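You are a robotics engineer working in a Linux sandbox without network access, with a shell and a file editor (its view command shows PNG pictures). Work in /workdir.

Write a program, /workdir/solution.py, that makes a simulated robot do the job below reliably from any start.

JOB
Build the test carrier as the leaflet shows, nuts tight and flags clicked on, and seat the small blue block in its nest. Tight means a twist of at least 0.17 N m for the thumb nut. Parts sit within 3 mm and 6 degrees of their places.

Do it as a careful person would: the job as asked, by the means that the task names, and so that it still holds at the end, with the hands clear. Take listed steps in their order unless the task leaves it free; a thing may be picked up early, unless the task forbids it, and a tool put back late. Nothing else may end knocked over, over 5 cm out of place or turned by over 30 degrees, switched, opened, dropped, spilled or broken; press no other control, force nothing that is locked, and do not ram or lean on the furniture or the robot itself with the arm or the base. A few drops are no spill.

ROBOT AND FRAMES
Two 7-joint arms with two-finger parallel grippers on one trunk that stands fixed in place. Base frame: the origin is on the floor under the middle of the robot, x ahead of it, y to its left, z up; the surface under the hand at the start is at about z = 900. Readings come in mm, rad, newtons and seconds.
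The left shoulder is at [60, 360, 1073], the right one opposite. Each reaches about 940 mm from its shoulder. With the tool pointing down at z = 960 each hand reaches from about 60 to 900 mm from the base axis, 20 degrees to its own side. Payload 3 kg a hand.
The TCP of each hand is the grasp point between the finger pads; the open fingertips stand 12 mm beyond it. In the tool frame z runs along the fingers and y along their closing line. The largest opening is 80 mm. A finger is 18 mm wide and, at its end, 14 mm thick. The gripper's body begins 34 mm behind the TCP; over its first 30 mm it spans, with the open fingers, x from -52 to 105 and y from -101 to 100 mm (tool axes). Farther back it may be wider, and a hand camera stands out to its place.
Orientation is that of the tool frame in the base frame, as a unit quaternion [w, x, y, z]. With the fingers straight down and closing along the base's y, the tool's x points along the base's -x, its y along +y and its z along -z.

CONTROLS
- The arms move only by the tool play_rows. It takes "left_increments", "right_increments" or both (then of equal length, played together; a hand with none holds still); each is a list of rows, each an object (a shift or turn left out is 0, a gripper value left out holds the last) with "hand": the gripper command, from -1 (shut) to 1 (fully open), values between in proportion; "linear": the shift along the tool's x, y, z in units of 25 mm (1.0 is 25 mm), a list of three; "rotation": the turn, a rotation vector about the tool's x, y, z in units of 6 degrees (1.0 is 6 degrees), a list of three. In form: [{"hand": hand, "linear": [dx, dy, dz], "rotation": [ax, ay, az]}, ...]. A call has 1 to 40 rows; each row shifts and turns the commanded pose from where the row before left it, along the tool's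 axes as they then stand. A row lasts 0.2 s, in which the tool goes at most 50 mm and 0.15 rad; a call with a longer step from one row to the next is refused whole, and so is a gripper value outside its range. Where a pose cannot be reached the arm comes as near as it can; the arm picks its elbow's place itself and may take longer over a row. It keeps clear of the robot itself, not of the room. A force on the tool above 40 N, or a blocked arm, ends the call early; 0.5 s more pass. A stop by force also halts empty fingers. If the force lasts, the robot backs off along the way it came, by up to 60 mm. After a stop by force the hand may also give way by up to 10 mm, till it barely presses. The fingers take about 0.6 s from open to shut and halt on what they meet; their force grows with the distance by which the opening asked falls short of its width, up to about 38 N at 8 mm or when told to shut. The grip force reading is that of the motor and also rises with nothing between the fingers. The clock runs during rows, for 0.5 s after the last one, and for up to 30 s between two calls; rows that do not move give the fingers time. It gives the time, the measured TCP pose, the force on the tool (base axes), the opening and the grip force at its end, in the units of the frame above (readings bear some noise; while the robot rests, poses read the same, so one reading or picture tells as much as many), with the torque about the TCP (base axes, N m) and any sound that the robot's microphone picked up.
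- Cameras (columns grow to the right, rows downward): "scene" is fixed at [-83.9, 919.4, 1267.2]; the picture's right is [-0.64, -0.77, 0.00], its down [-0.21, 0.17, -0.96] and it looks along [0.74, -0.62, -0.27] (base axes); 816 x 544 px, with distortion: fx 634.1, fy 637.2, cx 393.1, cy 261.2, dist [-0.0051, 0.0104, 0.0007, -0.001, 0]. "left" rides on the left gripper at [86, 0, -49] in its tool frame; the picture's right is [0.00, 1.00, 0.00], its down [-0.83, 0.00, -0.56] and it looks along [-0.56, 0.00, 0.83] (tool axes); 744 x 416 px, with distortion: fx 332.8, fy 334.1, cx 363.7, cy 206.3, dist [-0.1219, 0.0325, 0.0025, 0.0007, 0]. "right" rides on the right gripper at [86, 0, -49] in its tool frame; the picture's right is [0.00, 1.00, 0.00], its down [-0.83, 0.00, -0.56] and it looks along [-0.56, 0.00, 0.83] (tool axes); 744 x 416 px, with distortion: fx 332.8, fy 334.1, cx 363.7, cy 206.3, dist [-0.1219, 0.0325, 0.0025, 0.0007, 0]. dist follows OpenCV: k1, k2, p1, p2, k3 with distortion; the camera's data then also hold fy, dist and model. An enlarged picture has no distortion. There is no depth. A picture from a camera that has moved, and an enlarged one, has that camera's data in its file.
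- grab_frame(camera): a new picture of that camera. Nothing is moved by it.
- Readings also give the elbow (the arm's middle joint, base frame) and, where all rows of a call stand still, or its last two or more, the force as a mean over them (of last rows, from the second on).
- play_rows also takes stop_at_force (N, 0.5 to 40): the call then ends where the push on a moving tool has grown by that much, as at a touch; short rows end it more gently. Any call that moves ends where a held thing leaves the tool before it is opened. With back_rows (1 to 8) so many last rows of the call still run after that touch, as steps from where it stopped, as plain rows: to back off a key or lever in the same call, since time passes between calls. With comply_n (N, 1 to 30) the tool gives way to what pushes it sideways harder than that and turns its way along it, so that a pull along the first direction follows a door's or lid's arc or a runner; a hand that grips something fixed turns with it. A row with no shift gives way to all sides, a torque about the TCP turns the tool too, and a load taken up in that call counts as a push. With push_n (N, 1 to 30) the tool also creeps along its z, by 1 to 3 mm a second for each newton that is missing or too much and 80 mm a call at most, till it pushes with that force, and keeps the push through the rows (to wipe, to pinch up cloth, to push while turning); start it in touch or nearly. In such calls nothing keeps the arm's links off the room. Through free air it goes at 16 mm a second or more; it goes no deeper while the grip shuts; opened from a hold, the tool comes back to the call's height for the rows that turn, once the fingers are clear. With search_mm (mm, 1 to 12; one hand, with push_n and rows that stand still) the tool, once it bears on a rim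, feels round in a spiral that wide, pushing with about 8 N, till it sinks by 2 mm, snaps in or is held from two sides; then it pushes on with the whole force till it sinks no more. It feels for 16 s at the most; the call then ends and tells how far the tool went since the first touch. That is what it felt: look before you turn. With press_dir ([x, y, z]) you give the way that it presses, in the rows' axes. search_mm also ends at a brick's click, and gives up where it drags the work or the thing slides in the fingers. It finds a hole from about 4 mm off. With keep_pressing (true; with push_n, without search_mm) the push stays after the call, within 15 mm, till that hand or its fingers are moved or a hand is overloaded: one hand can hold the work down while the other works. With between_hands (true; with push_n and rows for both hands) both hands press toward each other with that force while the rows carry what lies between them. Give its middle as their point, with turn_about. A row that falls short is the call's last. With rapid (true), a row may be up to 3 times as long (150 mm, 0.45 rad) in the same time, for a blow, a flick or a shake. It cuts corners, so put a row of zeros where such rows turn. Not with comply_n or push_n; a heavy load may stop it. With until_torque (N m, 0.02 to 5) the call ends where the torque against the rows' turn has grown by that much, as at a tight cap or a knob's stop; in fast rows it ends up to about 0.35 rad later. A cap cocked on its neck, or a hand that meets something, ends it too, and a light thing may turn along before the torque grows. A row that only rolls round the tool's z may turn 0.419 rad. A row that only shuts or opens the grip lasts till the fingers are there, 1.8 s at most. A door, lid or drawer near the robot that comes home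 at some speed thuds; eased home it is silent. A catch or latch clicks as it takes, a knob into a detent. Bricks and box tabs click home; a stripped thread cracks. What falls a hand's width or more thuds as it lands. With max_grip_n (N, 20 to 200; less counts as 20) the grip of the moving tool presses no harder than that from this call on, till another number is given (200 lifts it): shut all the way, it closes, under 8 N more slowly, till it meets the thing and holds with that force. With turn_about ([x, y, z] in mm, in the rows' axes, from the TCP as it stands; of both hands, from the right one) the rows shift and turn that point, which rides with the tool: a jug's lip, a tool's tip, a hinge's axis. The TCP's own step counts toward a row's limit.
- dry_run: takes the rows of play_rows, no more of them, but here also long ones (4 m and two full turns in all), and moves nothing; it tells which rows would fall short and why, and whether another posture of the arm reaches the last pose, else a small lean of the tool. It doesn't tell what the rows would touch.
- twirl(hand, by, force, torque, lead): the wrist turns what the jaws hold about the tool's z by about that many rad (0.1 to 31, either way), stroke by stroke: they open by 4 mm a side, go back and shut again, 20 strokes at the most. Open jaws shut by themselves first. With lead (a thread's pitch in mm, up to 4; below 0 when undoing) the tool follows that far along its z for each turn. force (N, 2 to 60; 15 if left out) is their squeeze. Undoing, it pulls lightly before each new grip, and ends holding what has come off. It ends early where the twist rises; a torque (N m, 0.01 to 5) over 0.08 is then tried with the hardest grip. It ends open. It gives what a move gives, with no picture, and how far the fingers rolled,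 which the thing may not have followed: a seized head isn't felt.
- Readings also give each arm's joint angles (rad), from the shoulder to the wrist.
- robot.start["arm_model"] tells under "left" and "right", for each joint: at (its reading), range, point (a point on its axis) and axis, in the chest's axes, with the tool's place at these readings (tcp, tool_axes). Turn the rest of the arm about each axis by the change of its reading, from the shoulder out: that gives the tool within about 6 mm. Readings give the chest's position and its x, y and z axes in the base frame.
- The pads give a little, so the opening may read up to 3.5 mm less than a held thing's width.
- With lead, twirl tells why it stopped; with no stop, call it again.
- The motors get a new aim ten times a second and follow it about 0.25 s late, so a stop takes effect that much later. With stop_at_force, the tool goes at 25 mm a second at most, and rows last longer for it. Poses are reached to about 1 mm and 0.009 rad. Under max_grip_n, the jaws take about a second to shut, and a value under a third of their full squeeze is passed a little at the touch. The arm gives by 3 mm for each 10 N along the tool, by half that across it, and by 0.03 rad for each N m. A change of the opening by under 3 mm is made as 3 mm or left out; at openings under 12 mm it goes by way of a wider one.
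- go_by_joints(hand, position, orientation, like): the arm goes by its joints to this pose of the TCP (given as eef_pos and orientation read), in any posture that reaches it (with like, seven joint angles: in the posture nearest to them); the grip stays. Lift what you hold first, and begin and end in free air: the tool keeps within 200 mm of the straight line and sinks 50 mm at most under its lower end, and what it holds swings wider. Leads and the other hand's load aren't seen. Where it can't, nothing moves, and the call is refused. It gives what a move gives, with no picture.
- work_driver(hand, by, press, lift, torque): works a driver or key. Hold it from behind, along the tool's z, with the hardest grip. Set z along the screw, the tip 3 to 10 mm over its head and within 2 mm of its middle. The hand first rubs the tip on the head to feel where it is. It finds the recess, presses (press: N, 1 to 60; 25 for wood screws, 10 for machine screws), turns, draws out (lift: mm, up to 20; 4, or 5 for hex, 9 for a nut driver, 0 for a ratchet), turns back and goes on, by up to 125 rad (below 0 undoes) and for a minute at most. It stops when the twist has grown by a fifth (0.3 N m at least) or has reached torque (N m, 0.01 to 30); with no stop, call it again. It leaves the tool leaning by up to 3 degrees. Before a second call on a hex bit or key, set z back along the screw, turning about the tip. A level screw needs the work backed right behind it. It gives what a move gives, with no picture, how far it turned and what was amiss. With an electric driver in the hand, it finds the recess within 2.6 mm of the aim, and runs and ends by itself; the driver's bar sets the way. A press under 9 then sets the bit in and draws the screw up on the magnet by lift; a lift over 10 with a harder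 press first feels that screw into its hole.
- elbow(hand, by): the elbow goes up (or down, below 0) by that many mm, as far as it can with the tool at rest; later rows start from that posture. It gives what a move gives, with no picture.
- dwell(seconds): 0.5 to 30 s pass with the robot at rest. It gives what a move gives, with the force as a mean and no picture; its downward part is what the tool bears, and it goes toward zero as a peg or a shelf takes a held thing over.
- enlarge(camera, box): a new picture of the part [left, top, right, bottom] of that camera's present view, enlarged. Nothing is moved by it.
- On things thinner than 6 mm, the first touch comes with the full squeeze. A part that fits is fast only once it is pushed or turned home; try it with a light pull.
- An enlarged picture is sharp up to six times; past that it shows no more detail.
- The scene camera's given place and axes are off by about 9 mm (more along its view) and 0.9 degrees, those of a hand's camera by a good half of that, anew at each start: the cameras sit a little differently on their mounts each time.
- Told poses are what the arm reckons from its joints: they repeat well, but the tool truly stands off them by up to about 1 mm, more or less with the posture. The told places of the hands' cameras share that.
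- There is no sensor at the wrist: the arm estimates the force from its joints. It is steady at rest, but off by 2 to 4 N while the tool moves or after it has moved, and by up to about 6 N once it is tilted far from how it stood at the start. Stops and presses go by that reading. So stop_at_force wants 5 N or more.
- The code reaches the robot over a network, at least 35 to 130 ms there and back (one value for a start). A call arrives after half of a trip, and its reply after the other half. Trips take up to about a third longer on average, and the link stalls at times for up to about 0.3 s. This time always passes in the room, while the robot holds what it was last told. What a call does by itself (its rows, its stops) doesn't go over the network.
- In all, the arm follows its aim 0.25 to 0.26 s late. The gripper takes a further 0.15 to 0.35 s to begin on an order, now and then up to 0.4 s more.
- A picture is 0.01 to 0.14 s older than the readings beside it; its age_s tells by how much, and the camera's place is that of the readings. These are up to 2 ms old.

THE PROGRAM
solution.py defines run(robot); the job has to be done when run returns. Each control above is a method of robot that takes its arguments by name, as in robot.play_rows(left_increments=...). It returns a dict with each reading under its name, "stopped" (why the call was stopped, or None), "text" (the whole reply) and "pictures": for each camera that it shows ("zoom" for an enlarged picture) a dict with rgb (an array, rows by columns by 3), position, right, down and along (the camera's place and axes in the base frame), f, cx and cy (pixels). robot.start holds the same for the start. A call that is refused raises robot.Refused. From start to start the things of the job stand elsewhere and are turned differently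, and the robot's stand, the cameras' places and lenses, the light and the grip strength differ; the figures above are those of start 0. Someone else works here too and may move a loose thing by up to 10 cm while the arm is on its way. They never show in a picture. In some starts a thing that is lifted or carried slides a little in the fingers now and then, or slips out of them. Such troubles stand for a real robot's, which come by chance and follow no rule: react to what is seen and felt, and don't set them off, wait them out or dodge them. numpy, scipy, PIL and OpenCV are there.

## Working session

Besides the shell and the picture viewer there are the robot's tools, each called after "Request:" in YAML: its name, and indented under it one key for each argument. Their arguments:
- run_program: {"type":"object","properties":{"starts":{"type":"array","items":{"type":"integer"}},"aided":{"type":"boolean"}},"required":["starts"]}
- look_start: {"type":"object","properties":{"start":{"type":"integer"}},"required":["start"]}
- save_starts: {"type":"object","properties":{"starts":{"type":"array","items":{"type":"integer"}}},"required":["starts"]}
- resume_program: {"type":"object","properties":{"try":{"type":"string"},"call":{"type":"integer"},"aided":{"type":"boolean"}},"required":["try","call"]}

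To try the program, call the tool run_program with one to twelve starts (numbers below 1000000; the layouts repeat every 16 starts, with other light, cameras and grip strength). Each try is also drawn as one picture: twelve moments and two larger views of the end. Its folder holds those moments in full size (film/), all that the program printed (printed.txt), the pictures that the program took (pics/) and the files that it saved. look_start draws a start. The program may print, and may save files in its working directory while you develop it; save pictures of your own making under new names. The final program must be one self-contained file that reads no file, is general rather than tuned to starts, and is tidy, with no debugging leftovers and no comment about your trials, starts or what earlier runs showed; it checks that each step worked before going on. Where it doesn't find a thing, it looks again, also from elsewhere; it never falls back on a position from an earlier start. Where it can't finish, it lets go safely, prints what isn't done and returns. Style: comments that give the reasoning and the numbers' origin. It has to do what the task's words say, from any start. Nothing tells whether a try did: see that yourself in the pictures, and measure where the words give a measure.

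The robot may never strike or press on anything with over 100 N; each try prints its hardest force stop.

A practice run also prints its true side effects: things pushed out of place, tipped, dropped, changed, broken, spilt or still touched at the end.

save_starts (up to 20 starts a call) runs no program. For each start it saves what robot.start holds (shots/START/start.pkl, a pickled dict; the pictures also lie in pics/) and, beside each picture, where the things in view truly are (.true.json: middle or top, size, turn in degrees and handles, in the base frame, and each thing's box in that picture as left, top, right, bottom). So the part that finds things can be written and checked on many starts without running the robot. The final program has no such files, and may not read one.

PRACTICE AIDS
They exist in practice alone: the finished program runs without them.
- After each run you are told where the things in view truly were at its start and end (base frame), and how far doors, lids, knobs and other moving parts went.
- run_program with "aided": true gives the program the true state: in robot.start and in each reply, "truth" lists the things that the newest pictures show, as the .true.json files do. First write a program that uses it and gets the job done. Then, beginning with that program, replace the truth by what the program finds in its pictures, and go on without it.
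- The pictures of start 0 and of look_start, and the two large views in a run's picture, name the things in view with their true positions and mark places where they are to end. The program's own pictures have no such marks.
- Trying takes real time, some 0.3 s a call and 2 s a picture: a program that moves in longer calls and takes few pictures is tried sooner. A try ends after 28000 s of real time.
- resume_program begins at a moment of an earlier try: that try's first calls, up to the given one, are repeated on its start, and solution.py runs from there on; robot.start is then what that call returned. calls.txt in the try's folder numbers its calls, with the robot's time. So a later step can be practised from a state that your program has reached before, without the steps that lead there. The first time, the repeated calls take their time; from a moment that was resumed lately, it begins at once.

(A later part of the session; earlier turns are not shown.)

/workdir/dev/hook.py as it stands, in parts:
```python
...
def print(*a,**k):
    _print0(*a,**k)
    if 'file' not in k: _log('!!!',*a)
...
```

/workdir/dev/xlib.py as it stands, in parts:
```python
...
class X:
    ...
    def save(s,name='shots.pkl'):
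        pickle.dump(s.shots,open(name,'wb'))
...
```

```bash
cd /workdir; ls runs | tail -20; cat runs/046_start120/printed.txt; sed -n 160,200p runs/046_start120/calls.txt | cut -c1-200
```

```text
045_start1077
045_start1094
045_start1095
045_start1097
045_start1101
045_start1102
045_start1103
045_start1105
046_start116
046_start117
046_start118
046_start119
046_start120
046_start121
046_start122
046_start123
046_start124
046_start125
046_start126
046_start127
Stopped: the washer is nowhere to be seen. Not done: washer, thumb nut, thumb nut, flag, flag, block.
160 350.8 s enlarge
161 352.0 s play_rows
162 353.5 s play_rows
163 354.5 s play_rows
164 359.0 s play_rows
165 359.1 s enlarge
166 362.0 s play_rows
167 362.2 s enlarge
168 364.1 s play_rows
169 365.3 s play_rows
170 367.0 s play_rows
171 368.0 s play_rows
172 369.2 s play_rows
173 370.9 s play_rows
174 371.0 s enlarge
175 372.7 s play_rows
176 372.8 s enlarge
177 375.8 s play_rows
178 375.9 s enlarge
179 379.3 s play_rows
180 379.4 s enlarge
181 381.5 s play_rows
182 381.6 s enlarge
183 389.0 s play_rows
184 389.1 s enlarge
185 394.9 s play_rows
186 395.0 s enlarge
187 405.2 s play_rows
188 405.4 s enlarge
189 409.3 s play_rows
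190 411.5 s go_by_joints
191 418.8 s play_rows
192 418.9 s enlarge
193 422.1 s play_rows
194 422.2 s enlarge
195 429.4 s play_rows
196 429.5 s enlarge
197 432.9 s play_rows
198 433.0 s enlarge
199 442.6 s play_rows
200 443.8 s play_rows
```

```bash
cd /workdir; cat src/70_job.py
```

```text
# ------------------------------------------------------------------------------------- the job

TRIES = 12                            # for each step; setting a fallen part upright uses up a few
THREAD_PITCH, THREAD_TURNS = 1.0, 6   # from the start of the thread till the nut is on its washer
TORQUES = 0.25, 0.25, 0.22, 0.2       # N m: more than the 0.17 asked for, and less if the pads slip
LEDGE = 53.5                          # parts catch at this height on a stud, where its thread ends
FLAG_PUSHES = 22, 30                  # N: push fits go home under 24 N at the most


def seats_on(jig, puck):
    """The leaflet's steps. Each part's height follows from those of the parts under it."""
    def on_studs(shape, xs, z, slides):
        return [Seat(shape, jig, shift(x, 0, z), STUD_TOP - z, slides) for x in xs]

    studs = (STUD, -STUD)
    return (on_studs(BRACKET, [0], DECK, (7, 10, 14, 18, 24))
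            + on_studs(SPACER, studs, DECK + 5, (1, 5, 10, 15, 20))
            + on_studs(PUCK, [0], DECK + 21, (0.5, 4))
            + on_studs(WASHER, studs, DECK + 29, (9, 11, 13))
            + on_studs(NUT, studs, DECK + 32 + THREAD_PITCH * THREAD_TURNS, (-1,))
            + [Seat(FLAG, puck, shift(0, y, 9.5), 10.5, (1.5,)) for y in studs]
            + [Seat(BLOCK, puck, shift(z=8), 16, (0.5, 3))])


def least_match(part):
    """How well a part has to match before it is grasped. A fallen one's tilt is known less well."""
    return GOOD_MATCH if part.is_upright() else PRESENT


class Job(Bench):
    """The handling of the parts."""

    def __init__(self, robot):
        super().__init__(robot)
        self.fastened, self.undone = set(), 'all steps'

    # Going in and out

    def descend(self, arm, way, part):
        """Goes down through these poses, ready to stop at a touch."""
        if arm.move(*way, speed=25, stop_at=10)['stopped']:
            raise Trouble(f'the hand met something on its way to the {part.shape.name}')

    def withdraw(self, arm, way):
        """Lifts the hand through those poses of a way that lie above it. A part that sticks is let go."""
        def rest_of_way():
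            return [pose for pose in way[:-1] if pose[2, 3] > arm.pose[2, 3] + 1] + way[-1:]

        if part := self.load(arm):
            with contextlib.suppress(Slip):
                if not arm.move(*rest_of_way(), speed=25, stop_at=15)['stopped']:
                    return
            self.lose(part)
        if arm.is_squeezing:
            arm.grip(arm.opening + RELEASE_PLAY)
        arm.move(*rest_of_way(), speed=80)

    def rise(self, arm, top):
        """Lifts the hand straight up to the height of the pose top."""
        self.withdraw(arm, [raised(arm.aim, top[2, 3] - arm.aim[2, 3])])

    def release(self, part, pose, base=None):
        arm = part.on
        if not self.load(arm):
            raise Slip(f'the {part.shape.name} has slipped out')
        arm.grip(max(GRIPS[part.shape].width, arm.opening) + RELEASE_PLAY)
        part.put(pose, base)

    # Taking a part

    def drag(self, part, seat):
        """Draws a part into the open under the shut fingertips, which cling better than the counter."""
        if not (plan := plan_drag(self.arms, part, seat, self.others(part))):
            return False
        arm, touch, way = plan
        top = raised(touch, CARRY - COUNTER)
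        self.travel(arm, top, 2)
        self.lose(part)
        try:
            arm.glide(top)
            self.descend(arm, [raised(touch, 10)], part)
            arm.move(raised(touch, -5), speed=8, stop_at=5)
            arm.wipe(way @ arm.aim, 7)
            part.put(way @ part.pose)
        finally:
            self.rise(arm, top)
        return True

    def choose_grasp(self, part, seat, failed):
        """Plans a grasp. If another loose part leaves too little room, that one is set aside first."""
        is_leaning = part.shape is BRACKET and not part.is_upright()   # no finger gets at its lower edge
        grasp = None if is_leaning else plan_grasp(self.arms, part, seat, self.things, failed)[0]
        if seat and not is_leaning and (not grasp or grasp.room < 0):
            for other in self.others(part):
                if other.shape in GRIPS and other.on is None and apart(other.pose, part.pose) < 130:
                    freed, _ = plan_grasp(self.arms, part, seat, self.others(other), failed)
                    if freed and freed.room > 2:
                        self.pick(other, None, failed)
                        self.set_aside(other)
                        return self.choose_grasp(part, seat, failed)
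        if not grasp:
            if not self.drag(part, seat):
                self.lose(part)   # a new look may show more room
            raise Trouble(f'there is no room to grasp the {part.shape.name}')
        return grasp

    def correct(self, grasp):
        """The grasp for where its part and the neighbours are seen now."""
        arm, part = grasp.arm, grasp.part
        if part in self.recheck([arm.look()], part.pose, least_match(part)):
            self.lose(part)
            raise Trouble(f'the {part.shape.name} is not where it was')
        clouds = clouds_for(part, self.things)
        exact = Grasp(arm, part, grasp.yaw, grasp.bends).weigh(*clouds)
        if exact.room < min(grasp.room, AMPLE) - 2:
            exact = exact.improved(clouds, 150, np.random.default_rng(0))
        if exact.room <= SCANT:
            raise Trouble(f'there is less room at the {part.shape.name} than it seemed')
        return exact

    def close_on(self, grasp):
        """Shuts the fingers on the part. Gives the poses in the tool frame at which it may sit then."""
        arm, part = grasp.arm, grasp.part
        if grasp.needs_tips:   # the counter's height is felt better than it is known
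            arm.move(raised(arm.aim, -5), speed=4, stop_at=5)
            arm.move(raised(arm.aim, 0.5))
        held = inverse(arm.pose) @ part.pose
        arm.grip(0)
        # The pads give by up to 3.5 mm; a part that has not turned square yet reads wider.
        if not -3.5 < arm.opening - grasp.grip.width < 2 + 0.5 * np.abs(grasp.bends[[1, 3]]).sum():
            closed = arm.opening
            arm.grip(grasp.opening)
            self.lose(part)
            raise Trouble(f'the fingers closed to {closed:.1f} mm on the {part.shape.name}')
        # Closing draws the part to the middle between the fingers, and may turn it square to them.
        holds = [shift(y=-apply(held, grasp.pinch)[1]) @ held]
        for skew, lean in ((0.5, 0.5), (0, 0), (0, 1)):
            square = Grasp(arm, part, grasp.yaw, grasp.bends * (1, skew, 1, lean, 1, 1, 1))
            holds.append(inverse(square.tool) @ part.pose)
        part.local, part.on = holds.pop(), arm
        return holds

    def pick(self, part, seat, failed):
        """Takes a loose part, lifts it and measures how it sits in the fingers."""
        grasp = self.choose_grasp(part, seat, failed)
        arm = grasp.arm
        failed.append(grasp)   # till it has proved good
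        self.travel(arm, grasp.way[-1], grasp.opening)
        grasp = self.correct(grasp)
        arm.move(grasp.way[-1], opening=grasp.opening)
        try:
            self.descend(arm, grasp.way[-2:0:-1], part)
            before, views = part.pose, [arm.look()]
            if is_in_view(part, views, self.things):
                if settle(part, views, self.things, 2.5) < least_match(part) or apart(before, part.pose) > 3:
                    self.lose(part)
                    raise Trouble(f'the {part.shape.name} has moved')
            grasp = Grasp(arm, part, grasp.yaw, grasp.bends)
            arm.glide(grasp.way[1])
            self.descend(arm, grasp.way[:1], part)
            holds = self.close_on(grasp)
            failed.pop()
        finally:
            self.withdraw(arm, grasp.way)
        if part.on is not arm:
            raise Trouble(f'the {part.shape.name} has not come along')
        self.check_hold(arm.look(), part, holds)

    def set_down(self, part, tool):
        """Lowers the part in the hand till it touches, at about this pose of the tool, and lets go."""
        arm, top = part.on, part.on.aim
        try:
            if not (arm.move(raised(tool, 6), speed=25, stop_at=8)['stopped']
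                    or arm.move(raised(tool, -40), speed=6, stop_at=5)['stopped']):
                raise Trouble(f'there is nothing under the {part.shape.name} to set it on')
            pose = tool @ part.local
            self.release(part, raised(pose, COUNTER - apply(pose, part.shape.points)[:, 2].min()))
        finally:
            self.rise(arm, top)

    def set_aside(self, part, seat=None):
        """Sets the part in the hand down on bare counter, as upright as the hand can."""
        tool, short = plan_staging(self.arms, part, seat, self.others(part), *self.counter)
        self.travel(part.on, raised(tool, CARRY - COUNTER))
        self.set_down(part, tool)
        if short > 5:   # it tips onto its foot or onto its side
            self.lose(part)

    # Putting a part on

    def ease_past(self, part, goal):
        """Rocks a part down from the present height by 5 mm, to the pose goal. It sways about its
        place with three unlike periods, so that its holes often cross the studs' middles, and
        bears on what holds it up with 5 N at most. Says whether it has followed."""
        arm, rows = part.on, 22
        height, phase = arm.aim[2, 3] - (goal @ inverse(part.local))[2, 3], 0
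        for lower in (height / 2, 0):
            for size in (2, 2, 2.6, 2.6):
                poses = []
                for k in range(1, rows + 1):
                    x, y, yaw = size * min(1, k / 2, (rows - k) / 2) * np.sin((phase + k) * np.array([1.1, 0.83, 0.61]))
                    sway = shift(x, y, np.interp(k, (0, 14), (height, lower))) @ turn('z', 0.6 * yaw)
                    poses.append(goal @ sway @ inverse(part.local))
                arm.follow(poses)
                height, phase = lower, phase + rows
                if arm.pose[2, 3] - arm.aim[2, 3] < 1:
                    break
            else:
                return False
        return True

    def thread_on(self, part, seat, home):
        """Lowers a part past the places where it can catch; says whether it got past them all."""
        arm, has_two_holes = part.on, part.shape in (BRACKET, PUCK)

        def tool(height):
            return raised(home, height) @ inverse(part.local)

        arm.move(tool(CARRY - home[2, 3]), tool(seat.mouth + 5), speed=50)
        arm.glide(tool(seat.mouth + 2.5))
        ledge = self.jig.pose[2, 3] + LEDGE - home[2, 3]
        for catch in (seat.mouth, ledge) if part.shape in (BRACKET, SPACER, PUCK) else (seat.mouth,):
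            # Other parts mostly slip over the chamfer of their stud, pin or nest by themselves.
            is_easy = catch == seat.mouth and not has_two_holes
            if not is_easy or arm.move(tool(catch - 4), speed=8, stop_at=6)['stopped']:
                if arm.move(tool(catch + 1), speed=20, stop_at=12)['stopped']:
                    return False
                if not self.ease_past(part, raised(home, catch - 4)):
                    return False
            if part.shape.period:   # with one end caught, a wide part swings in the fingers and is hardly felt
                arm.move(tool(catch - 6), speed=10)
                before = part.points()
                self.check_hold(arm.look(), part)
                if np.max(part.points()[:, 2] - before[:, 2]) > 3.5:
                    return False
        return True

    def place(self, part, seat):
        """Takes the part in the hand to its seat, lowers it by feel and lets go. If it cannot go
        there the way it is held, it is set down to be grasped anew."""
        arm, cloud = part.on, Cloud(self.others(part), seat.pose)
        placing, cost = plan_placing(arm, part.local, seat, cloud)
        if cost > 1.5 * RELAY or abs(tilt_of(part.local)) > 60:
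            return self.set_aside(part, seat)
        yaw, slide = placing
        top = raised(seat.pose @ turn('z', yaw), CARRY - seat.pose[2, 3]) @ inverse(part.local)
        self.travel(arm, top)
        view = arm.look()
        self.check_hold(view, part)
        self.check_jig(view)
        home = seat.pose @ turn('z', yaw)
        tool = raised(home, slide) @ inverse(part.local)
        if arm.room([tool], GRIPS[part.shape].width + RELEASE_PLAY, Cloud(self.others(part), home)) < SCANT - 2:
            raise Trouble(f'the {part.shape.name} has slid so far that the hand has no room')
        try:
            if not self.thread_on(part, seat, home):
                raise Trouble(f'the {part.shape.name} does not go on')
            arm.move(raised(arm.aim, home[2, 3] + slide - part.pose[2, 3]), speed=15, stop_at=10)
            self.release(part, home, seat.base)
        finally:
            self.rise(arm, top)

    def is_seated(self, part, view):
        """Whether a view shows a part in its seat and all the way down."""
        if not self.find_jig(view, part):
            return False
        home = part.local
        match = fit([(view, part)], {part: (0.6, 0.6, 3, 1, 1, 1)}, (3, 2, 1), self.things)
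        high, part.local = (part.local - home)[2, 3], home
        return match >= GOOD_MATCH and high < 2

    def inspect(self, part, seat):
        """Checks a part that has been put on: in a picture from where the hand is and, if that
        leaves a doubt, in slanting ones from several sides, which show heights better."""
        if self.is_seated(part, self.arms[0].look()):
            return
        views = self.look_round(part.pose, CARRY + 50, CAMERA_SLANT)
        verdicts = [self.is_seated(part, view) for view in views if is_in_view(part, [view], self.things)]
        if 2 * sum(verdicts) > len(verdicts):
            return
        if not any(self.find_jig(view, part) for view in views):
            self.lose(self.jig)
            raise Trouble('the jig is not where it was')
        self.lose(part)
        self.find_lost(seat)
        if part.on is None:
            raise Trouble(f'the {part.shape.name} is not in its place')

    # Making parts fast

    def free_rolls(self, part, height, opening):
        """The arm that can turn farthest with its TCP so high over a part's underside, pointing
        straight down, and the highest and lowest roll that it has room for."""
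        cloud, choices = Cloud(self.others(part), part.pose), []
        for arm in self.arms:
            rolls = np.linspace(arm.most_roll - 6, 6 - arm.most_roll, 31)
            rooms = [arm.room([self.over(arm, part, height, roll)], opening, cloud) for roll in rolls]
            for is_free, group in itertools.groupby(zip(rolls, rooms), key=lambda entry: entry[1] > 0):
                span = [roll for roll, _ in group]
                if is_free:   # changing arms takes time
                    choices.append((span[0] - span[-1] + 30 * (arm is self.arms[0]), arm, span[0], span[-1]))
        if not choices:
            raise Trouble(f'there is no room over the {part.shape.name}')
        return max(choices, key=lambda choice: choice[0])[1:]

    @staticmethod
    def over(arm, part, height, roll):
        return arm.pose_of(np.r_[raised(part.pose, height)[:3, 3], roll, 0, 0])

    def tighten(self, nut, seat):
        """Runs a nut down its thread in long light strokes and has the wrist tighten it."""
        grip = GRIPS[NUT]
        height, opening = NUT.height + 1, grip.width + 8   # the fingertips end over the nest's rim
        arm, first, last = self.free_rolls(nut, height + self.turns_made(nut, seat) - THREAD_TURNS, opening)
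        top = self.over(arm, nut, height + CARRY - nut.pose[2, 3], first)
        self.travel(arm, top, opening)
        self.check_jig(arm.look())
        try:
            self.descend(arm, [self.over(arm, nut, height, first)], nut)
            # The last quarter turn is left to the wrist, which feels the nut come home.
            while (stroke := min(first - last, (THREAD_TURNS - 0.25 - self.turns_made(nut, seat)) * 360)) > 50:
                arm.glide(self.over(arm, nut, height, first))
                arm.grip(grip.width - 4.5)   # about 20 N
                arm.roll(stroke, THREAD_PITCH)
                nut.local = raised(nut.local, -THREAD_PITCH * stroke / 360)
                arm.grip(opening)
                arm.roll(-stroke)
            arm.move(self.over(arm, nut, height, min(first, (first + last) / 2 + 60)))
            for torque in TORQUES:
                reply = arm.call('twirl', hand=arm.side, by=12, force=15, torque=torque, lead=THREAD_PITCH)
                if 'rose to the torque' in (reply['stopped'] or ''):
                    break
            else:
                raise Trouble('the nut has not come tight')
            nut.local = raised(nut.local, (self.turns_made(nut, seat) - THREAD_TURNS) * THREAD_PITCH)
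        finally:
            self.rise(arm, top)

    @staticmethod
    def turns_made(nut, seat):
        return (seat.pose - nut.pose)[2, 3] / THREAD_PITCH

    def click_on(self, flag):
        """Presses on a flag with the shut fingertips till it is heard to snap."""
        height = FLAG.height + FINGERTIP
        arm, first, last = self.free_rolls(flag, height, 2)
        pressing = self.over(arm, flag, height, np.clip(arm.numbers(arm.pose)[3], last, first))
        self.travel(arm, raised(pressing, 45), 2)
        self.check_jig(arm.look())
        pressing[:3, 3] = raised(flag.pose, height)[:3, 3]
        arm.has_heard_snap = False
        try:
            self.descend(arm, [raised(pressing, 6)], flag)
            for push in FLAG_PUSHES:
                if not arm.has_heard_snap:   # the arm gives by less than 0.8 mm for each newton
                    arm.glide(raised(pressing, 4))
                    arm.move(raised(pressing, -0.8 * push), speed=4, stop_at=push)
        finally:
            self.rise(arm, raised(pressing, 45))
        if not arm.has_heard_snap:
            flag.put(flag.pose)
            raise Trouble('the flag has not clicked')

    # The steps

    def find_lost(self, seat):
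        """Finds what is lost. A part may well have fallen into its seat, or have caught on the way."""
        if self.jig in self.lost:
            self.relocate_jig()
        while self.lost:
            part = self.lost[0]
            is_due = part.shape is seat.shape
            self.relocate(part, (seat.pose[2, 3], COUNTER + LEDGE) if is_due else ())
            if is_due:
                seat.claim(part)

    def mount(self, seat):
        """Does one of the leaflet's steps, or checks it again, and makes good what goes wrong."""
        failed, setbacks = [], 0
        for _ in range(TRIES):
            try:
                load = self.any_load()
                self.find_lost(seat)
                part = self.part_for(seat)
                if load and (load is not part or setbacks > 1):
                    self.set_aside(load)
                    continue
                if part.on is None:
                    self.pick(part, seat, failed)
                if part.on in self.arms:
                    self.place(part, seat)
                if part.on is seat.base:
                    self.inspect(part, seat)
                    if part.shape in (NUT, FLAG) and part not in self.fastened:
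                        self.tighten(part, seat) if part.shape is NUT else self.click_on(part)
                        self.fastened.add(part)
                        self.inspect(part, seat)
                    return
            except DeadEnd:
                raise
            except Trouble as trouble:
                print(f'Setback: {trouble}.')
                setbacks = setbacks + 1 if self.any_load() else 0
        raise Trouble(f'the {seat.shape.name} could not be put in its place')

    def part_for(self, seat):
        """The part that is in this seat or on its way there, else the nearest loose one."""
        parts = [part for part in self.all(seat.shape) if part.on is not seat.base or apart(part.pose, seat.pose) < 5]
        return min(parts, key=lambda part: (part.on is None, apart(part.pose, seat.pose)))

    def work_through(self, seats):
        for number, seat in enumerate(seats):
            self.undone = ', '.join(later.shape.name for later in seats[number:])
            self.mount(seat)

    def build(self):
        self.survey()
        puck, = self.all(PUCK)
        seats = seats_on(self.jig, puck)
        self.work_through(seats)
        # A last look at all that shows from above.
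        self.look_at(raised(puck.pose, 25), (CARRY + 90, OVER_ALL), self.arms)
        self.work_through([seat for seat in seats if seat.shape in (NUT, FLAG, BLOCK)])

    def stand_clear(self):
        """Sets down what is in a hand, if need be right where it is, and takes the hands away."""
        if part := self.any_load():
            with contextlib.suppress(Trouble):
                self.set_aside(part)
        if part := self.any_load():
            self.set_down(part, raised(part.on.aim, COUNTER - part.points()[:, 2].min()))
        self.go(self.arms[0], self.arms[0].waiting)


def run(robot):
    job = Job(robot)
    try:
        job.build()
        print('The carrier is built, its nuts are tight, its flags clicked on, and the block is in its nest.')
    except Trouble as trouble:
        print(f'Stopped: {trouble}. Not done: {job.undone}.')
    try:
        job.stand_clear()
    except Trouble as trouble:
        print(f'Not done: letting go and standing clear, as {trouble}.')
```

```bash
cd /workdir; cat src/60_bench.py
```

```text
# ----------------------------------------------------------------------- keeping track of things

# What is looked for after the jig and the leaflet: shape, how many, and on what height it stands.
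# Large things come first, so that their details are not taken for small parts.
OBSTACLES = ((CUP, 3), (MEASURE, 1))
PARTS = (BRACKET, 1, REST), (PUCK, 1, 0), (BLOCK, 1, 0), (NUT, 2, 0), (FLAG, 2, 0), (LOADED_RAIL, 1, 0), (SPACER, 2, 0)
WORK_AREA = (300, 1050), (-450, 550)
LOOKOUTS = ((450, 260, OVER_ALL, 12), (450, 100, OVER_ALL, 12), (620, 100, OVER_ALL - 20, 6),
            (620, 260, OVER_ALL - 20, 6))   # x, y to the arm's own side, z and tilt


def around(pose, reach):
    return [(middle - reach, middle + reach) for middle in pose[:2, 3]]


class Bench:
    """What is known of the things on the counter, and the looking that keeps it up to date."""

    def __init__(self, robot):
        readings = dict(robot.start)
        self.arms = [Arm(robot, side, readings) for side in ('left', 'right')]   # the one at work first
        self.seen, self.lost, self.jig, self.counter = [], [], None, None

    @property
    def things(self):
        """The things whose places are known."""
        return [thing for thing in self.seen if not any(lost in thing.carriers() for lost in self.lost)]

    def others(self, part):
        return [thing for thing in self.things if thing is not part]

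    def all(self, shape):
        return [thing for thing in self.seen if thing.shape is shape]

    def lose(self, thing):
        """Notes that a thing is not where it was thought to be."""
        thing.put(thing.pose)
        self.lost.append(thing)

    def load(self, arm):
        """The part in this hand, if any. If the fingers have shut on nothing, it is lost."""
        for part in self.things:
            if part.on is arm and arm.opening < 1.5:
                self.lose(part)
            if part.on is arm:
                return part
        return None

    def any_load(self):
        return self.load(self.arms[0]) or self.load(self.arms[1])

    def go(self, arm, goal, opening=80):
        """Takes a hand to the goal by a clear way. An empty one opens meanwhile. One with a part
        goes gently, so that the part is not flung far if it falls."""
        opening, speed = (None, 100) if self.load(arm) else (opening, 200)
        route = plan_route(arm, goal, self.things)
        if not route:
            raise Trouble(f'the {arm.side} hand has no clear way to {goal[:3, 3].round()}')
        arm.way_back = [arm.pose, *route][::-1]
        arm.glide(*route, opening=opening, speed=speed)

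    def travel(self, arm, goal, opening=80):
        """The same, after the other hand has made room."""
        if arm is not self.arms[0]:
            self.go(self.arms[0], self.arms[0].waiting)
            self.arms.reverse()
        if arm.is_twisted and not self.load(arm):
            self.go(arm, raised(arm.waiting, 60))   # the hand may sink by 50 mm meanwhile
            with contextlib.suppress(Trouble):      # if it can't be done, the work goes on as the arm is
                arm.untwist()
        self.go(arm, goal, opening)

    def look_at(self, place, heights, arms, slant=0, earlier=()):
        """A view of a place from another side than the earlier views, or None if none can be had."""
        for height, arm in itertools.product(heights, sorted(arms, key=self.arms.index)):
            tool = plan_look(arm, place[:3, 3], height, slant, self.things, [view.tool for view in earlier])
            if tool is not None and plan_route(arm, tool, self.things):
                self.travel(arm, tool)
                return arm.look()
        return None

    def look_round(self, place, height=CARRY + 110, slant=0, arms=None):
        """Up to three views of a place from different sides; from high up till the leaflet is found.
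        They are taken with empty hands, as a part in the hand would hide too much."""
        views, heights = [], (height, OVER_ALL) if self.all(LEAFLET) else (OVER_ALL,)
        arms = arms or [arm for arm in self.arms if not self.load(arm)]
        while len(views) < 3 and (view := self.look_at(place, heights, arms, slant, views)):
            views.append(view)
        return views

    def overview(self, arm):
        views = []
        for x, y, z, tilt in LOOKOUTS:
            self.travel(arm, shift(x, 10 + y * arm.outward, z) @ turn('y', tilt) @ DOWN)
            views.append(arm.look())
        find_fingers(views)
        return views

    def calibrate(self, views):
        """Fits the cameras' mounts so that all these views agree on the jig and on the fingers."""
        freedom = {view.camera: (3, 3, 3, 0.6, 0.6, 0.6) for view in views}
        freedom[self.jig] = (5, 5, 0.5, 0, 0, 3)
        return fit([(view, thing) for view in views for thing in (self.jig, view.fingers)], freedom, (4, 2.5, 1.5, 1))

    def recheck(self, views, place, least=PRESENT):
        """Brings the loose things round a place up to date. Gives those that ought to show and do not."""
        missing = []
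        for thing in self.things:
            is_near = thing.on is None and apart(thing.pose, place) < 130 + thing.shape.radius
            if is_near and is_in_view(thing, views, self.things):
                before = thing.pose
                if settle(thing, views, self.things) < least:
                    thing.put(before)
                    missing.append(thing)
        return missing

    def refind(self, overhead, place):
        """Follows the things round a place that have been shifted too. One that does not show
        anywhere is taken to be covered."""
        missing = self.recheck(overhead.views, place, GOOD_MATCH)
        for thing in list(missing):
            if thing.shape in (JIG, LEAFLET) or any(apart(other.pose, thing.pose) < 10 for other in self.others(thing)):
                continue
            levels = {COUNTER, round(thing.points()[:, 2].min())}
            near = [other for other in self.others(thing) if other not in missing or other.shape is thing.shape]
            for again in overhead.find(thing.shape, 1, near, thing.shape.stances(levels)):
                if apart(again.pose, thing.pose) < 110:
                    thing.put(again.pose)
                    missing.remove(thing)

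    def search(self, shape, near, **how):
        """Looks for one more thing of this shape from several sides: round a place, there again
        from lower down, and then all over the counter."""
        grid = [shift(x, y) for x in (480, 720) for y in (-280, -40, 200, 440)]
        grid.sort(key=lambda place: apart(place, near))
        for place, height in [(near, 110), (near, 40)] + [(place, 110) for place in grid]:
            for _ in range(2):   # what shows far off the middle has to show again from close by
                place = shift(*place[:2, 3], COUNTER)
                if not (views := self.look_round(place, CARRY + height)):
                    break
                overhead = Overhead(views, *around(place, 110 + height + shape.radius), self.all(LEAFLET))
                self.refind(overhead, place)
                if not (found := overhead.find(shape, 1, self.things, **how)):
                    break
                if apart(found[0].pose, place) < 70:
                    return found[0]
                place = found[0].pose
        raise DeadEnd(f'the {shape.name} is nowhere to be seen')

    def gather(self, overhead, shape, count, **how):
        """Finds so many things of a shape: in the overhead picture, or else by looking again."""
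        self.seen += overhead.find(shape, count, self.things, **how)
        while len(self.all(shape)) < count:
            self.seen.append(self.search(shape, shift(600, 100), **how))
        return self.all(shape)

    def survey(self):
        """Finds all things, and with the jig's pattern the true places of the hands' cameras."""
        left, right = self.arms
        for arm in self.arms:
            arm.move(raised(arm.pose, max(0.0, OVER_ALL - arm.pose[2, 3])))
        self.go(right, right.waiting)
        views = self.overview(left)
        self.jig, = self.gather(Overhead(views, *WORK_AREA, []), JIG, 1, least=0.9)
        self.calibrate(views)
        views += self.overview(right)
        self.calibrate(views)
        overhead = Overhead(views, (300, 1000), (-100, 900), [])
        stand, = self.gather(overhead, LEAFLET, 1, yaws=np.arange(-110, -69, 1.5), least=0.9)   # it faces the robot
        self.seen.append(Thing(BOTTLES, turn('z', -heading(stand.pose[:, 0])), stand))
        for arm in right, left:   # only views from several sides tell a camera's turn from its shift
            close = self.look_round(raised(self.jig.pose, DECK), CARRY + 20, 0, [arm])
            self.calibrate(close)
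            if self.calibrate(close + [view for view in views if view.camera is arm.camera]) < PRESENT:
                raise Trouble(f"the {arm.side} camera's views of the jig do not agree")
        settle(stand, views, [], 8.0, 0)
        overhead = Overhead(views, *WORK_AREA, [stand])
        for shape, count in OBSTACLES:
            self.seen += overhead.find(shape, count, self.things)
        for shape, count, height in PARTS:
            first = self.gather(overhead, shape, count, stances=[shift(z=COUNTER + height)])[0]
            if shape is BRACKET:
                self.seen.append(Thing(REST_BAR, raised(first.pose, -REST)))
            if shape is LOADED_RAIL:
                first.shape = RAIL
                self.seen += [Thing(WASHER, first.pose @ shift(s * ON_RAIL, 0, REST)) for s in SIDES]
        self.counter = overhead.bare_counter([thing for thing in self.things if thing.shape in GRIPS])

    def relocate(self, part, heights=()):
        """Finds a part that has been moved or has fallen. It may rest in any of its stances, on the
        counter, on something near or at one of these heights, or it may lean on something."""
        levels = {COUNTER, *heights}
        for thing in self.things:
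            can_bear = thing.on or thing.shape in (JIG, REST_BAR, RAIL, PUCK)
            if can_bear and apart(thing.pose, part.pose) < 110 + thing.shape.radius:
                levels |= {thing.pose[2, 3] + solid.bounds[1][2, 0] for solid in thing.shape.solids}
        stances = part.shape.stances({round(level) for level in levels})
        part.put(self.search(part.shape, part.pose, stances=stances, may_lean=True).pose)
        self.lost.remove(part)
        if part.is_lying():   # from above, a lying spacer looks square and a flag's ends look alike
            views, others = self.look_round(shift(*part.middle()), CARRY + 10, 45), self.others(part)
            level = shift(*part.middle()[:2]) @ turn('z', heading(part.pose[:, 1]) - 90)
            poses = [inverse(level) @ part.pose] + part.shape.stances([COUNTER])
            ways = [Thing(part.shape, level @ turn('z', yaw) @ pose) for pose in poses for yaw in (0, 90, 180, 270)]
            part.put(max(ways, key=lambda way: settle(way, views, others) + 0.5 * way.can_rest(others)).pose)

    def relocate_jig(self):
        """Finds the jig after it has been moved, together with all that sits on it."""
        yaws = heading(self.jig.pose[:, 0]) + np.arange(-90, 90, 2)
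        self.jig.put(self.search(assembly(self.jig, self.seen), self.jig.pose, yaws=yaws, least=0.9).pose)
        self.lost.remove(self.jig)

    def jig_marks(self):
        """What the jig's place is told by: its belt and the large parts on it."""
        return [self.jig] + [thing for thing in self.things if thing.on is self.jig and thing.shape in (BRACKET, PUCK)]

    def find_jig(self, view, doubtful=None):
        """Measures where the jig stands, without regard to a doubtful part. Says whether it is
        still about where it was."""
        marks = [thing for thing in self.jig_marks() if thing is not doubtful]
        before = [thing.local for thing in marks]
        self.jig.put(raised(self.jig.pose, COUNTER - self.jig.pose[2, 3]))
        freedom = {thing: (0.3, 0.3, 0.2, 0, 0, 0.4) for thing in marks} | {self.jig: (3, 3, 0.6, 0, 0, 2)}
        if fit([(view, thing) for thing in marks], freedom, (3, 2, 1), self.things) >= GOOD_MATCH:
            return True
        for thing, local in zip(marks, before):
            thing.local = local
        return False

    def check_jig(self, view):
        """Measures the jig before the hand goes down to it: in this view from where the hand is
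        or else from a step aside, as a part in the hand can hide the whole belt."""
        shown = sum(len(view.visible_edges(thing, self.things)[0]) for thing in self.jig_marks())
        if shown > 40 and self.find_jig(view):
            return
        arm = self.arms[0]
        top, opening, cloud = arm.aim, arm.opening, Cloud(self.others(self.load(arm)))
        aside = max((top @ shift(y=60 * s) for s in SIDES), key=lambda tool: arm.room([tool], 80, cloud))
        self.go(arm, aside, opening)
        if not self.find_jig(arm.look()):
            self.lose(self.jig)
            raise Trouble('the jig is not where it was')
        self.go(arm, top, opening)

    def find_hold(self, view, part, guesses=()):
        """Measures how a part sits in the fingers and gives the match. It may sit as it did, or as
        one of the guesses says, or it may have slid down, swung between the pads or been taken off
        its middle. The less likely a way is, the better it has to match."""
        arm, is_flat = part.on, part.shape.is_flat   # the pads keep only a tall part from leaning
        pinch = arm.pose @ shift(z=GRIPS[part.shape].depth)
        level = shift(*pinch[:3, 3]) @ turn('z', heading(pinch[:, 1]) - 90)

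        def attempt(start, doubt):
            hold = Thing(None, level)
            part.put(start, hold)
            match = fit([(view, part)], {hold: (0.6, 0.25, 1.2, 4 if is_flat else 1.5, 2, 1.5)}, (2.5, 1.5, 1, 0.6))
            part.put(part.pose, arm)
            # Seen edge-on, all of a flat part's edges would fall on any one line in the picture.
            is_edge_on = is_flat and abs(tilt_of(part.local) + CAMERA_SLANT) < 6
            return match - doubt - is_edge_on, match, part.pose

        def best(*results):
            return max(results, key=lambda result: result[0])

        result = best(attempt(part.pose, 0), *(attempt(arm.pose @ held, 0.02) for held in guesses))
        start, stride = result[2], min(10, 200 / part.shape.radius)   # degrees that move its ends by 3.5 mm
        changes = [(0.06 + 0.03 * abs(swing), raised(pinch @ turn('y', swing * stride) @ inverse(pinch), -slide))
                   for slide, swing in itertools.product(range(0, 13, 3), range(-4, 5))]
        changes += [(0.14, shift(*(along * level[:3, 0]))) for along in (3, -3, 6, -6)]
        for doubt, change in changes:
            if result[0] < 1 - doubt:
                result = best(result, attempt(change @ start, doubt))
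        part.put(result[2], arm)
        return result[1]

    def check_hold(self, view, part, guesses=()):
        if not self.load(part.on):
            raise Slip(f'the {part.shape.name} has slipped out')
        if self.find_hold(view, part, guesses) < GOOD_MATCH:
            raise Trouble(f'the {part.shape.name} cannot be made out between the fingers')
```

```bash
cd /workdir; python3 - <<'E'
from PIL import Image
import os
d='runs/046_start120/pics/'
fs=[165,167,174,176,178,180,182,184]
ims=[Image.open(d+'%03d_zoom.png'%n) for n in fs]
print([i.size for i in ims])
W,H=744,416
g=Image.new('RGB',(W*2,H*4))
for k,i in enumerate(ims):
    g.paste(i.resize((W,H)),((k%2)*W,(k//2)*H))
g.save('/tmp/g120.png')
E
```

```text
Traceback (most recent call last):
  File "<stdin>", line 5, in <module>
FileNotFoundError: [Errno 2] No such file or directory: 'runs/046_start120/pics/167_zoom.png'
```

View /tmp/g120.png

```text
The path /tmp/g120.png does not exist. Please provide a valid path.
```

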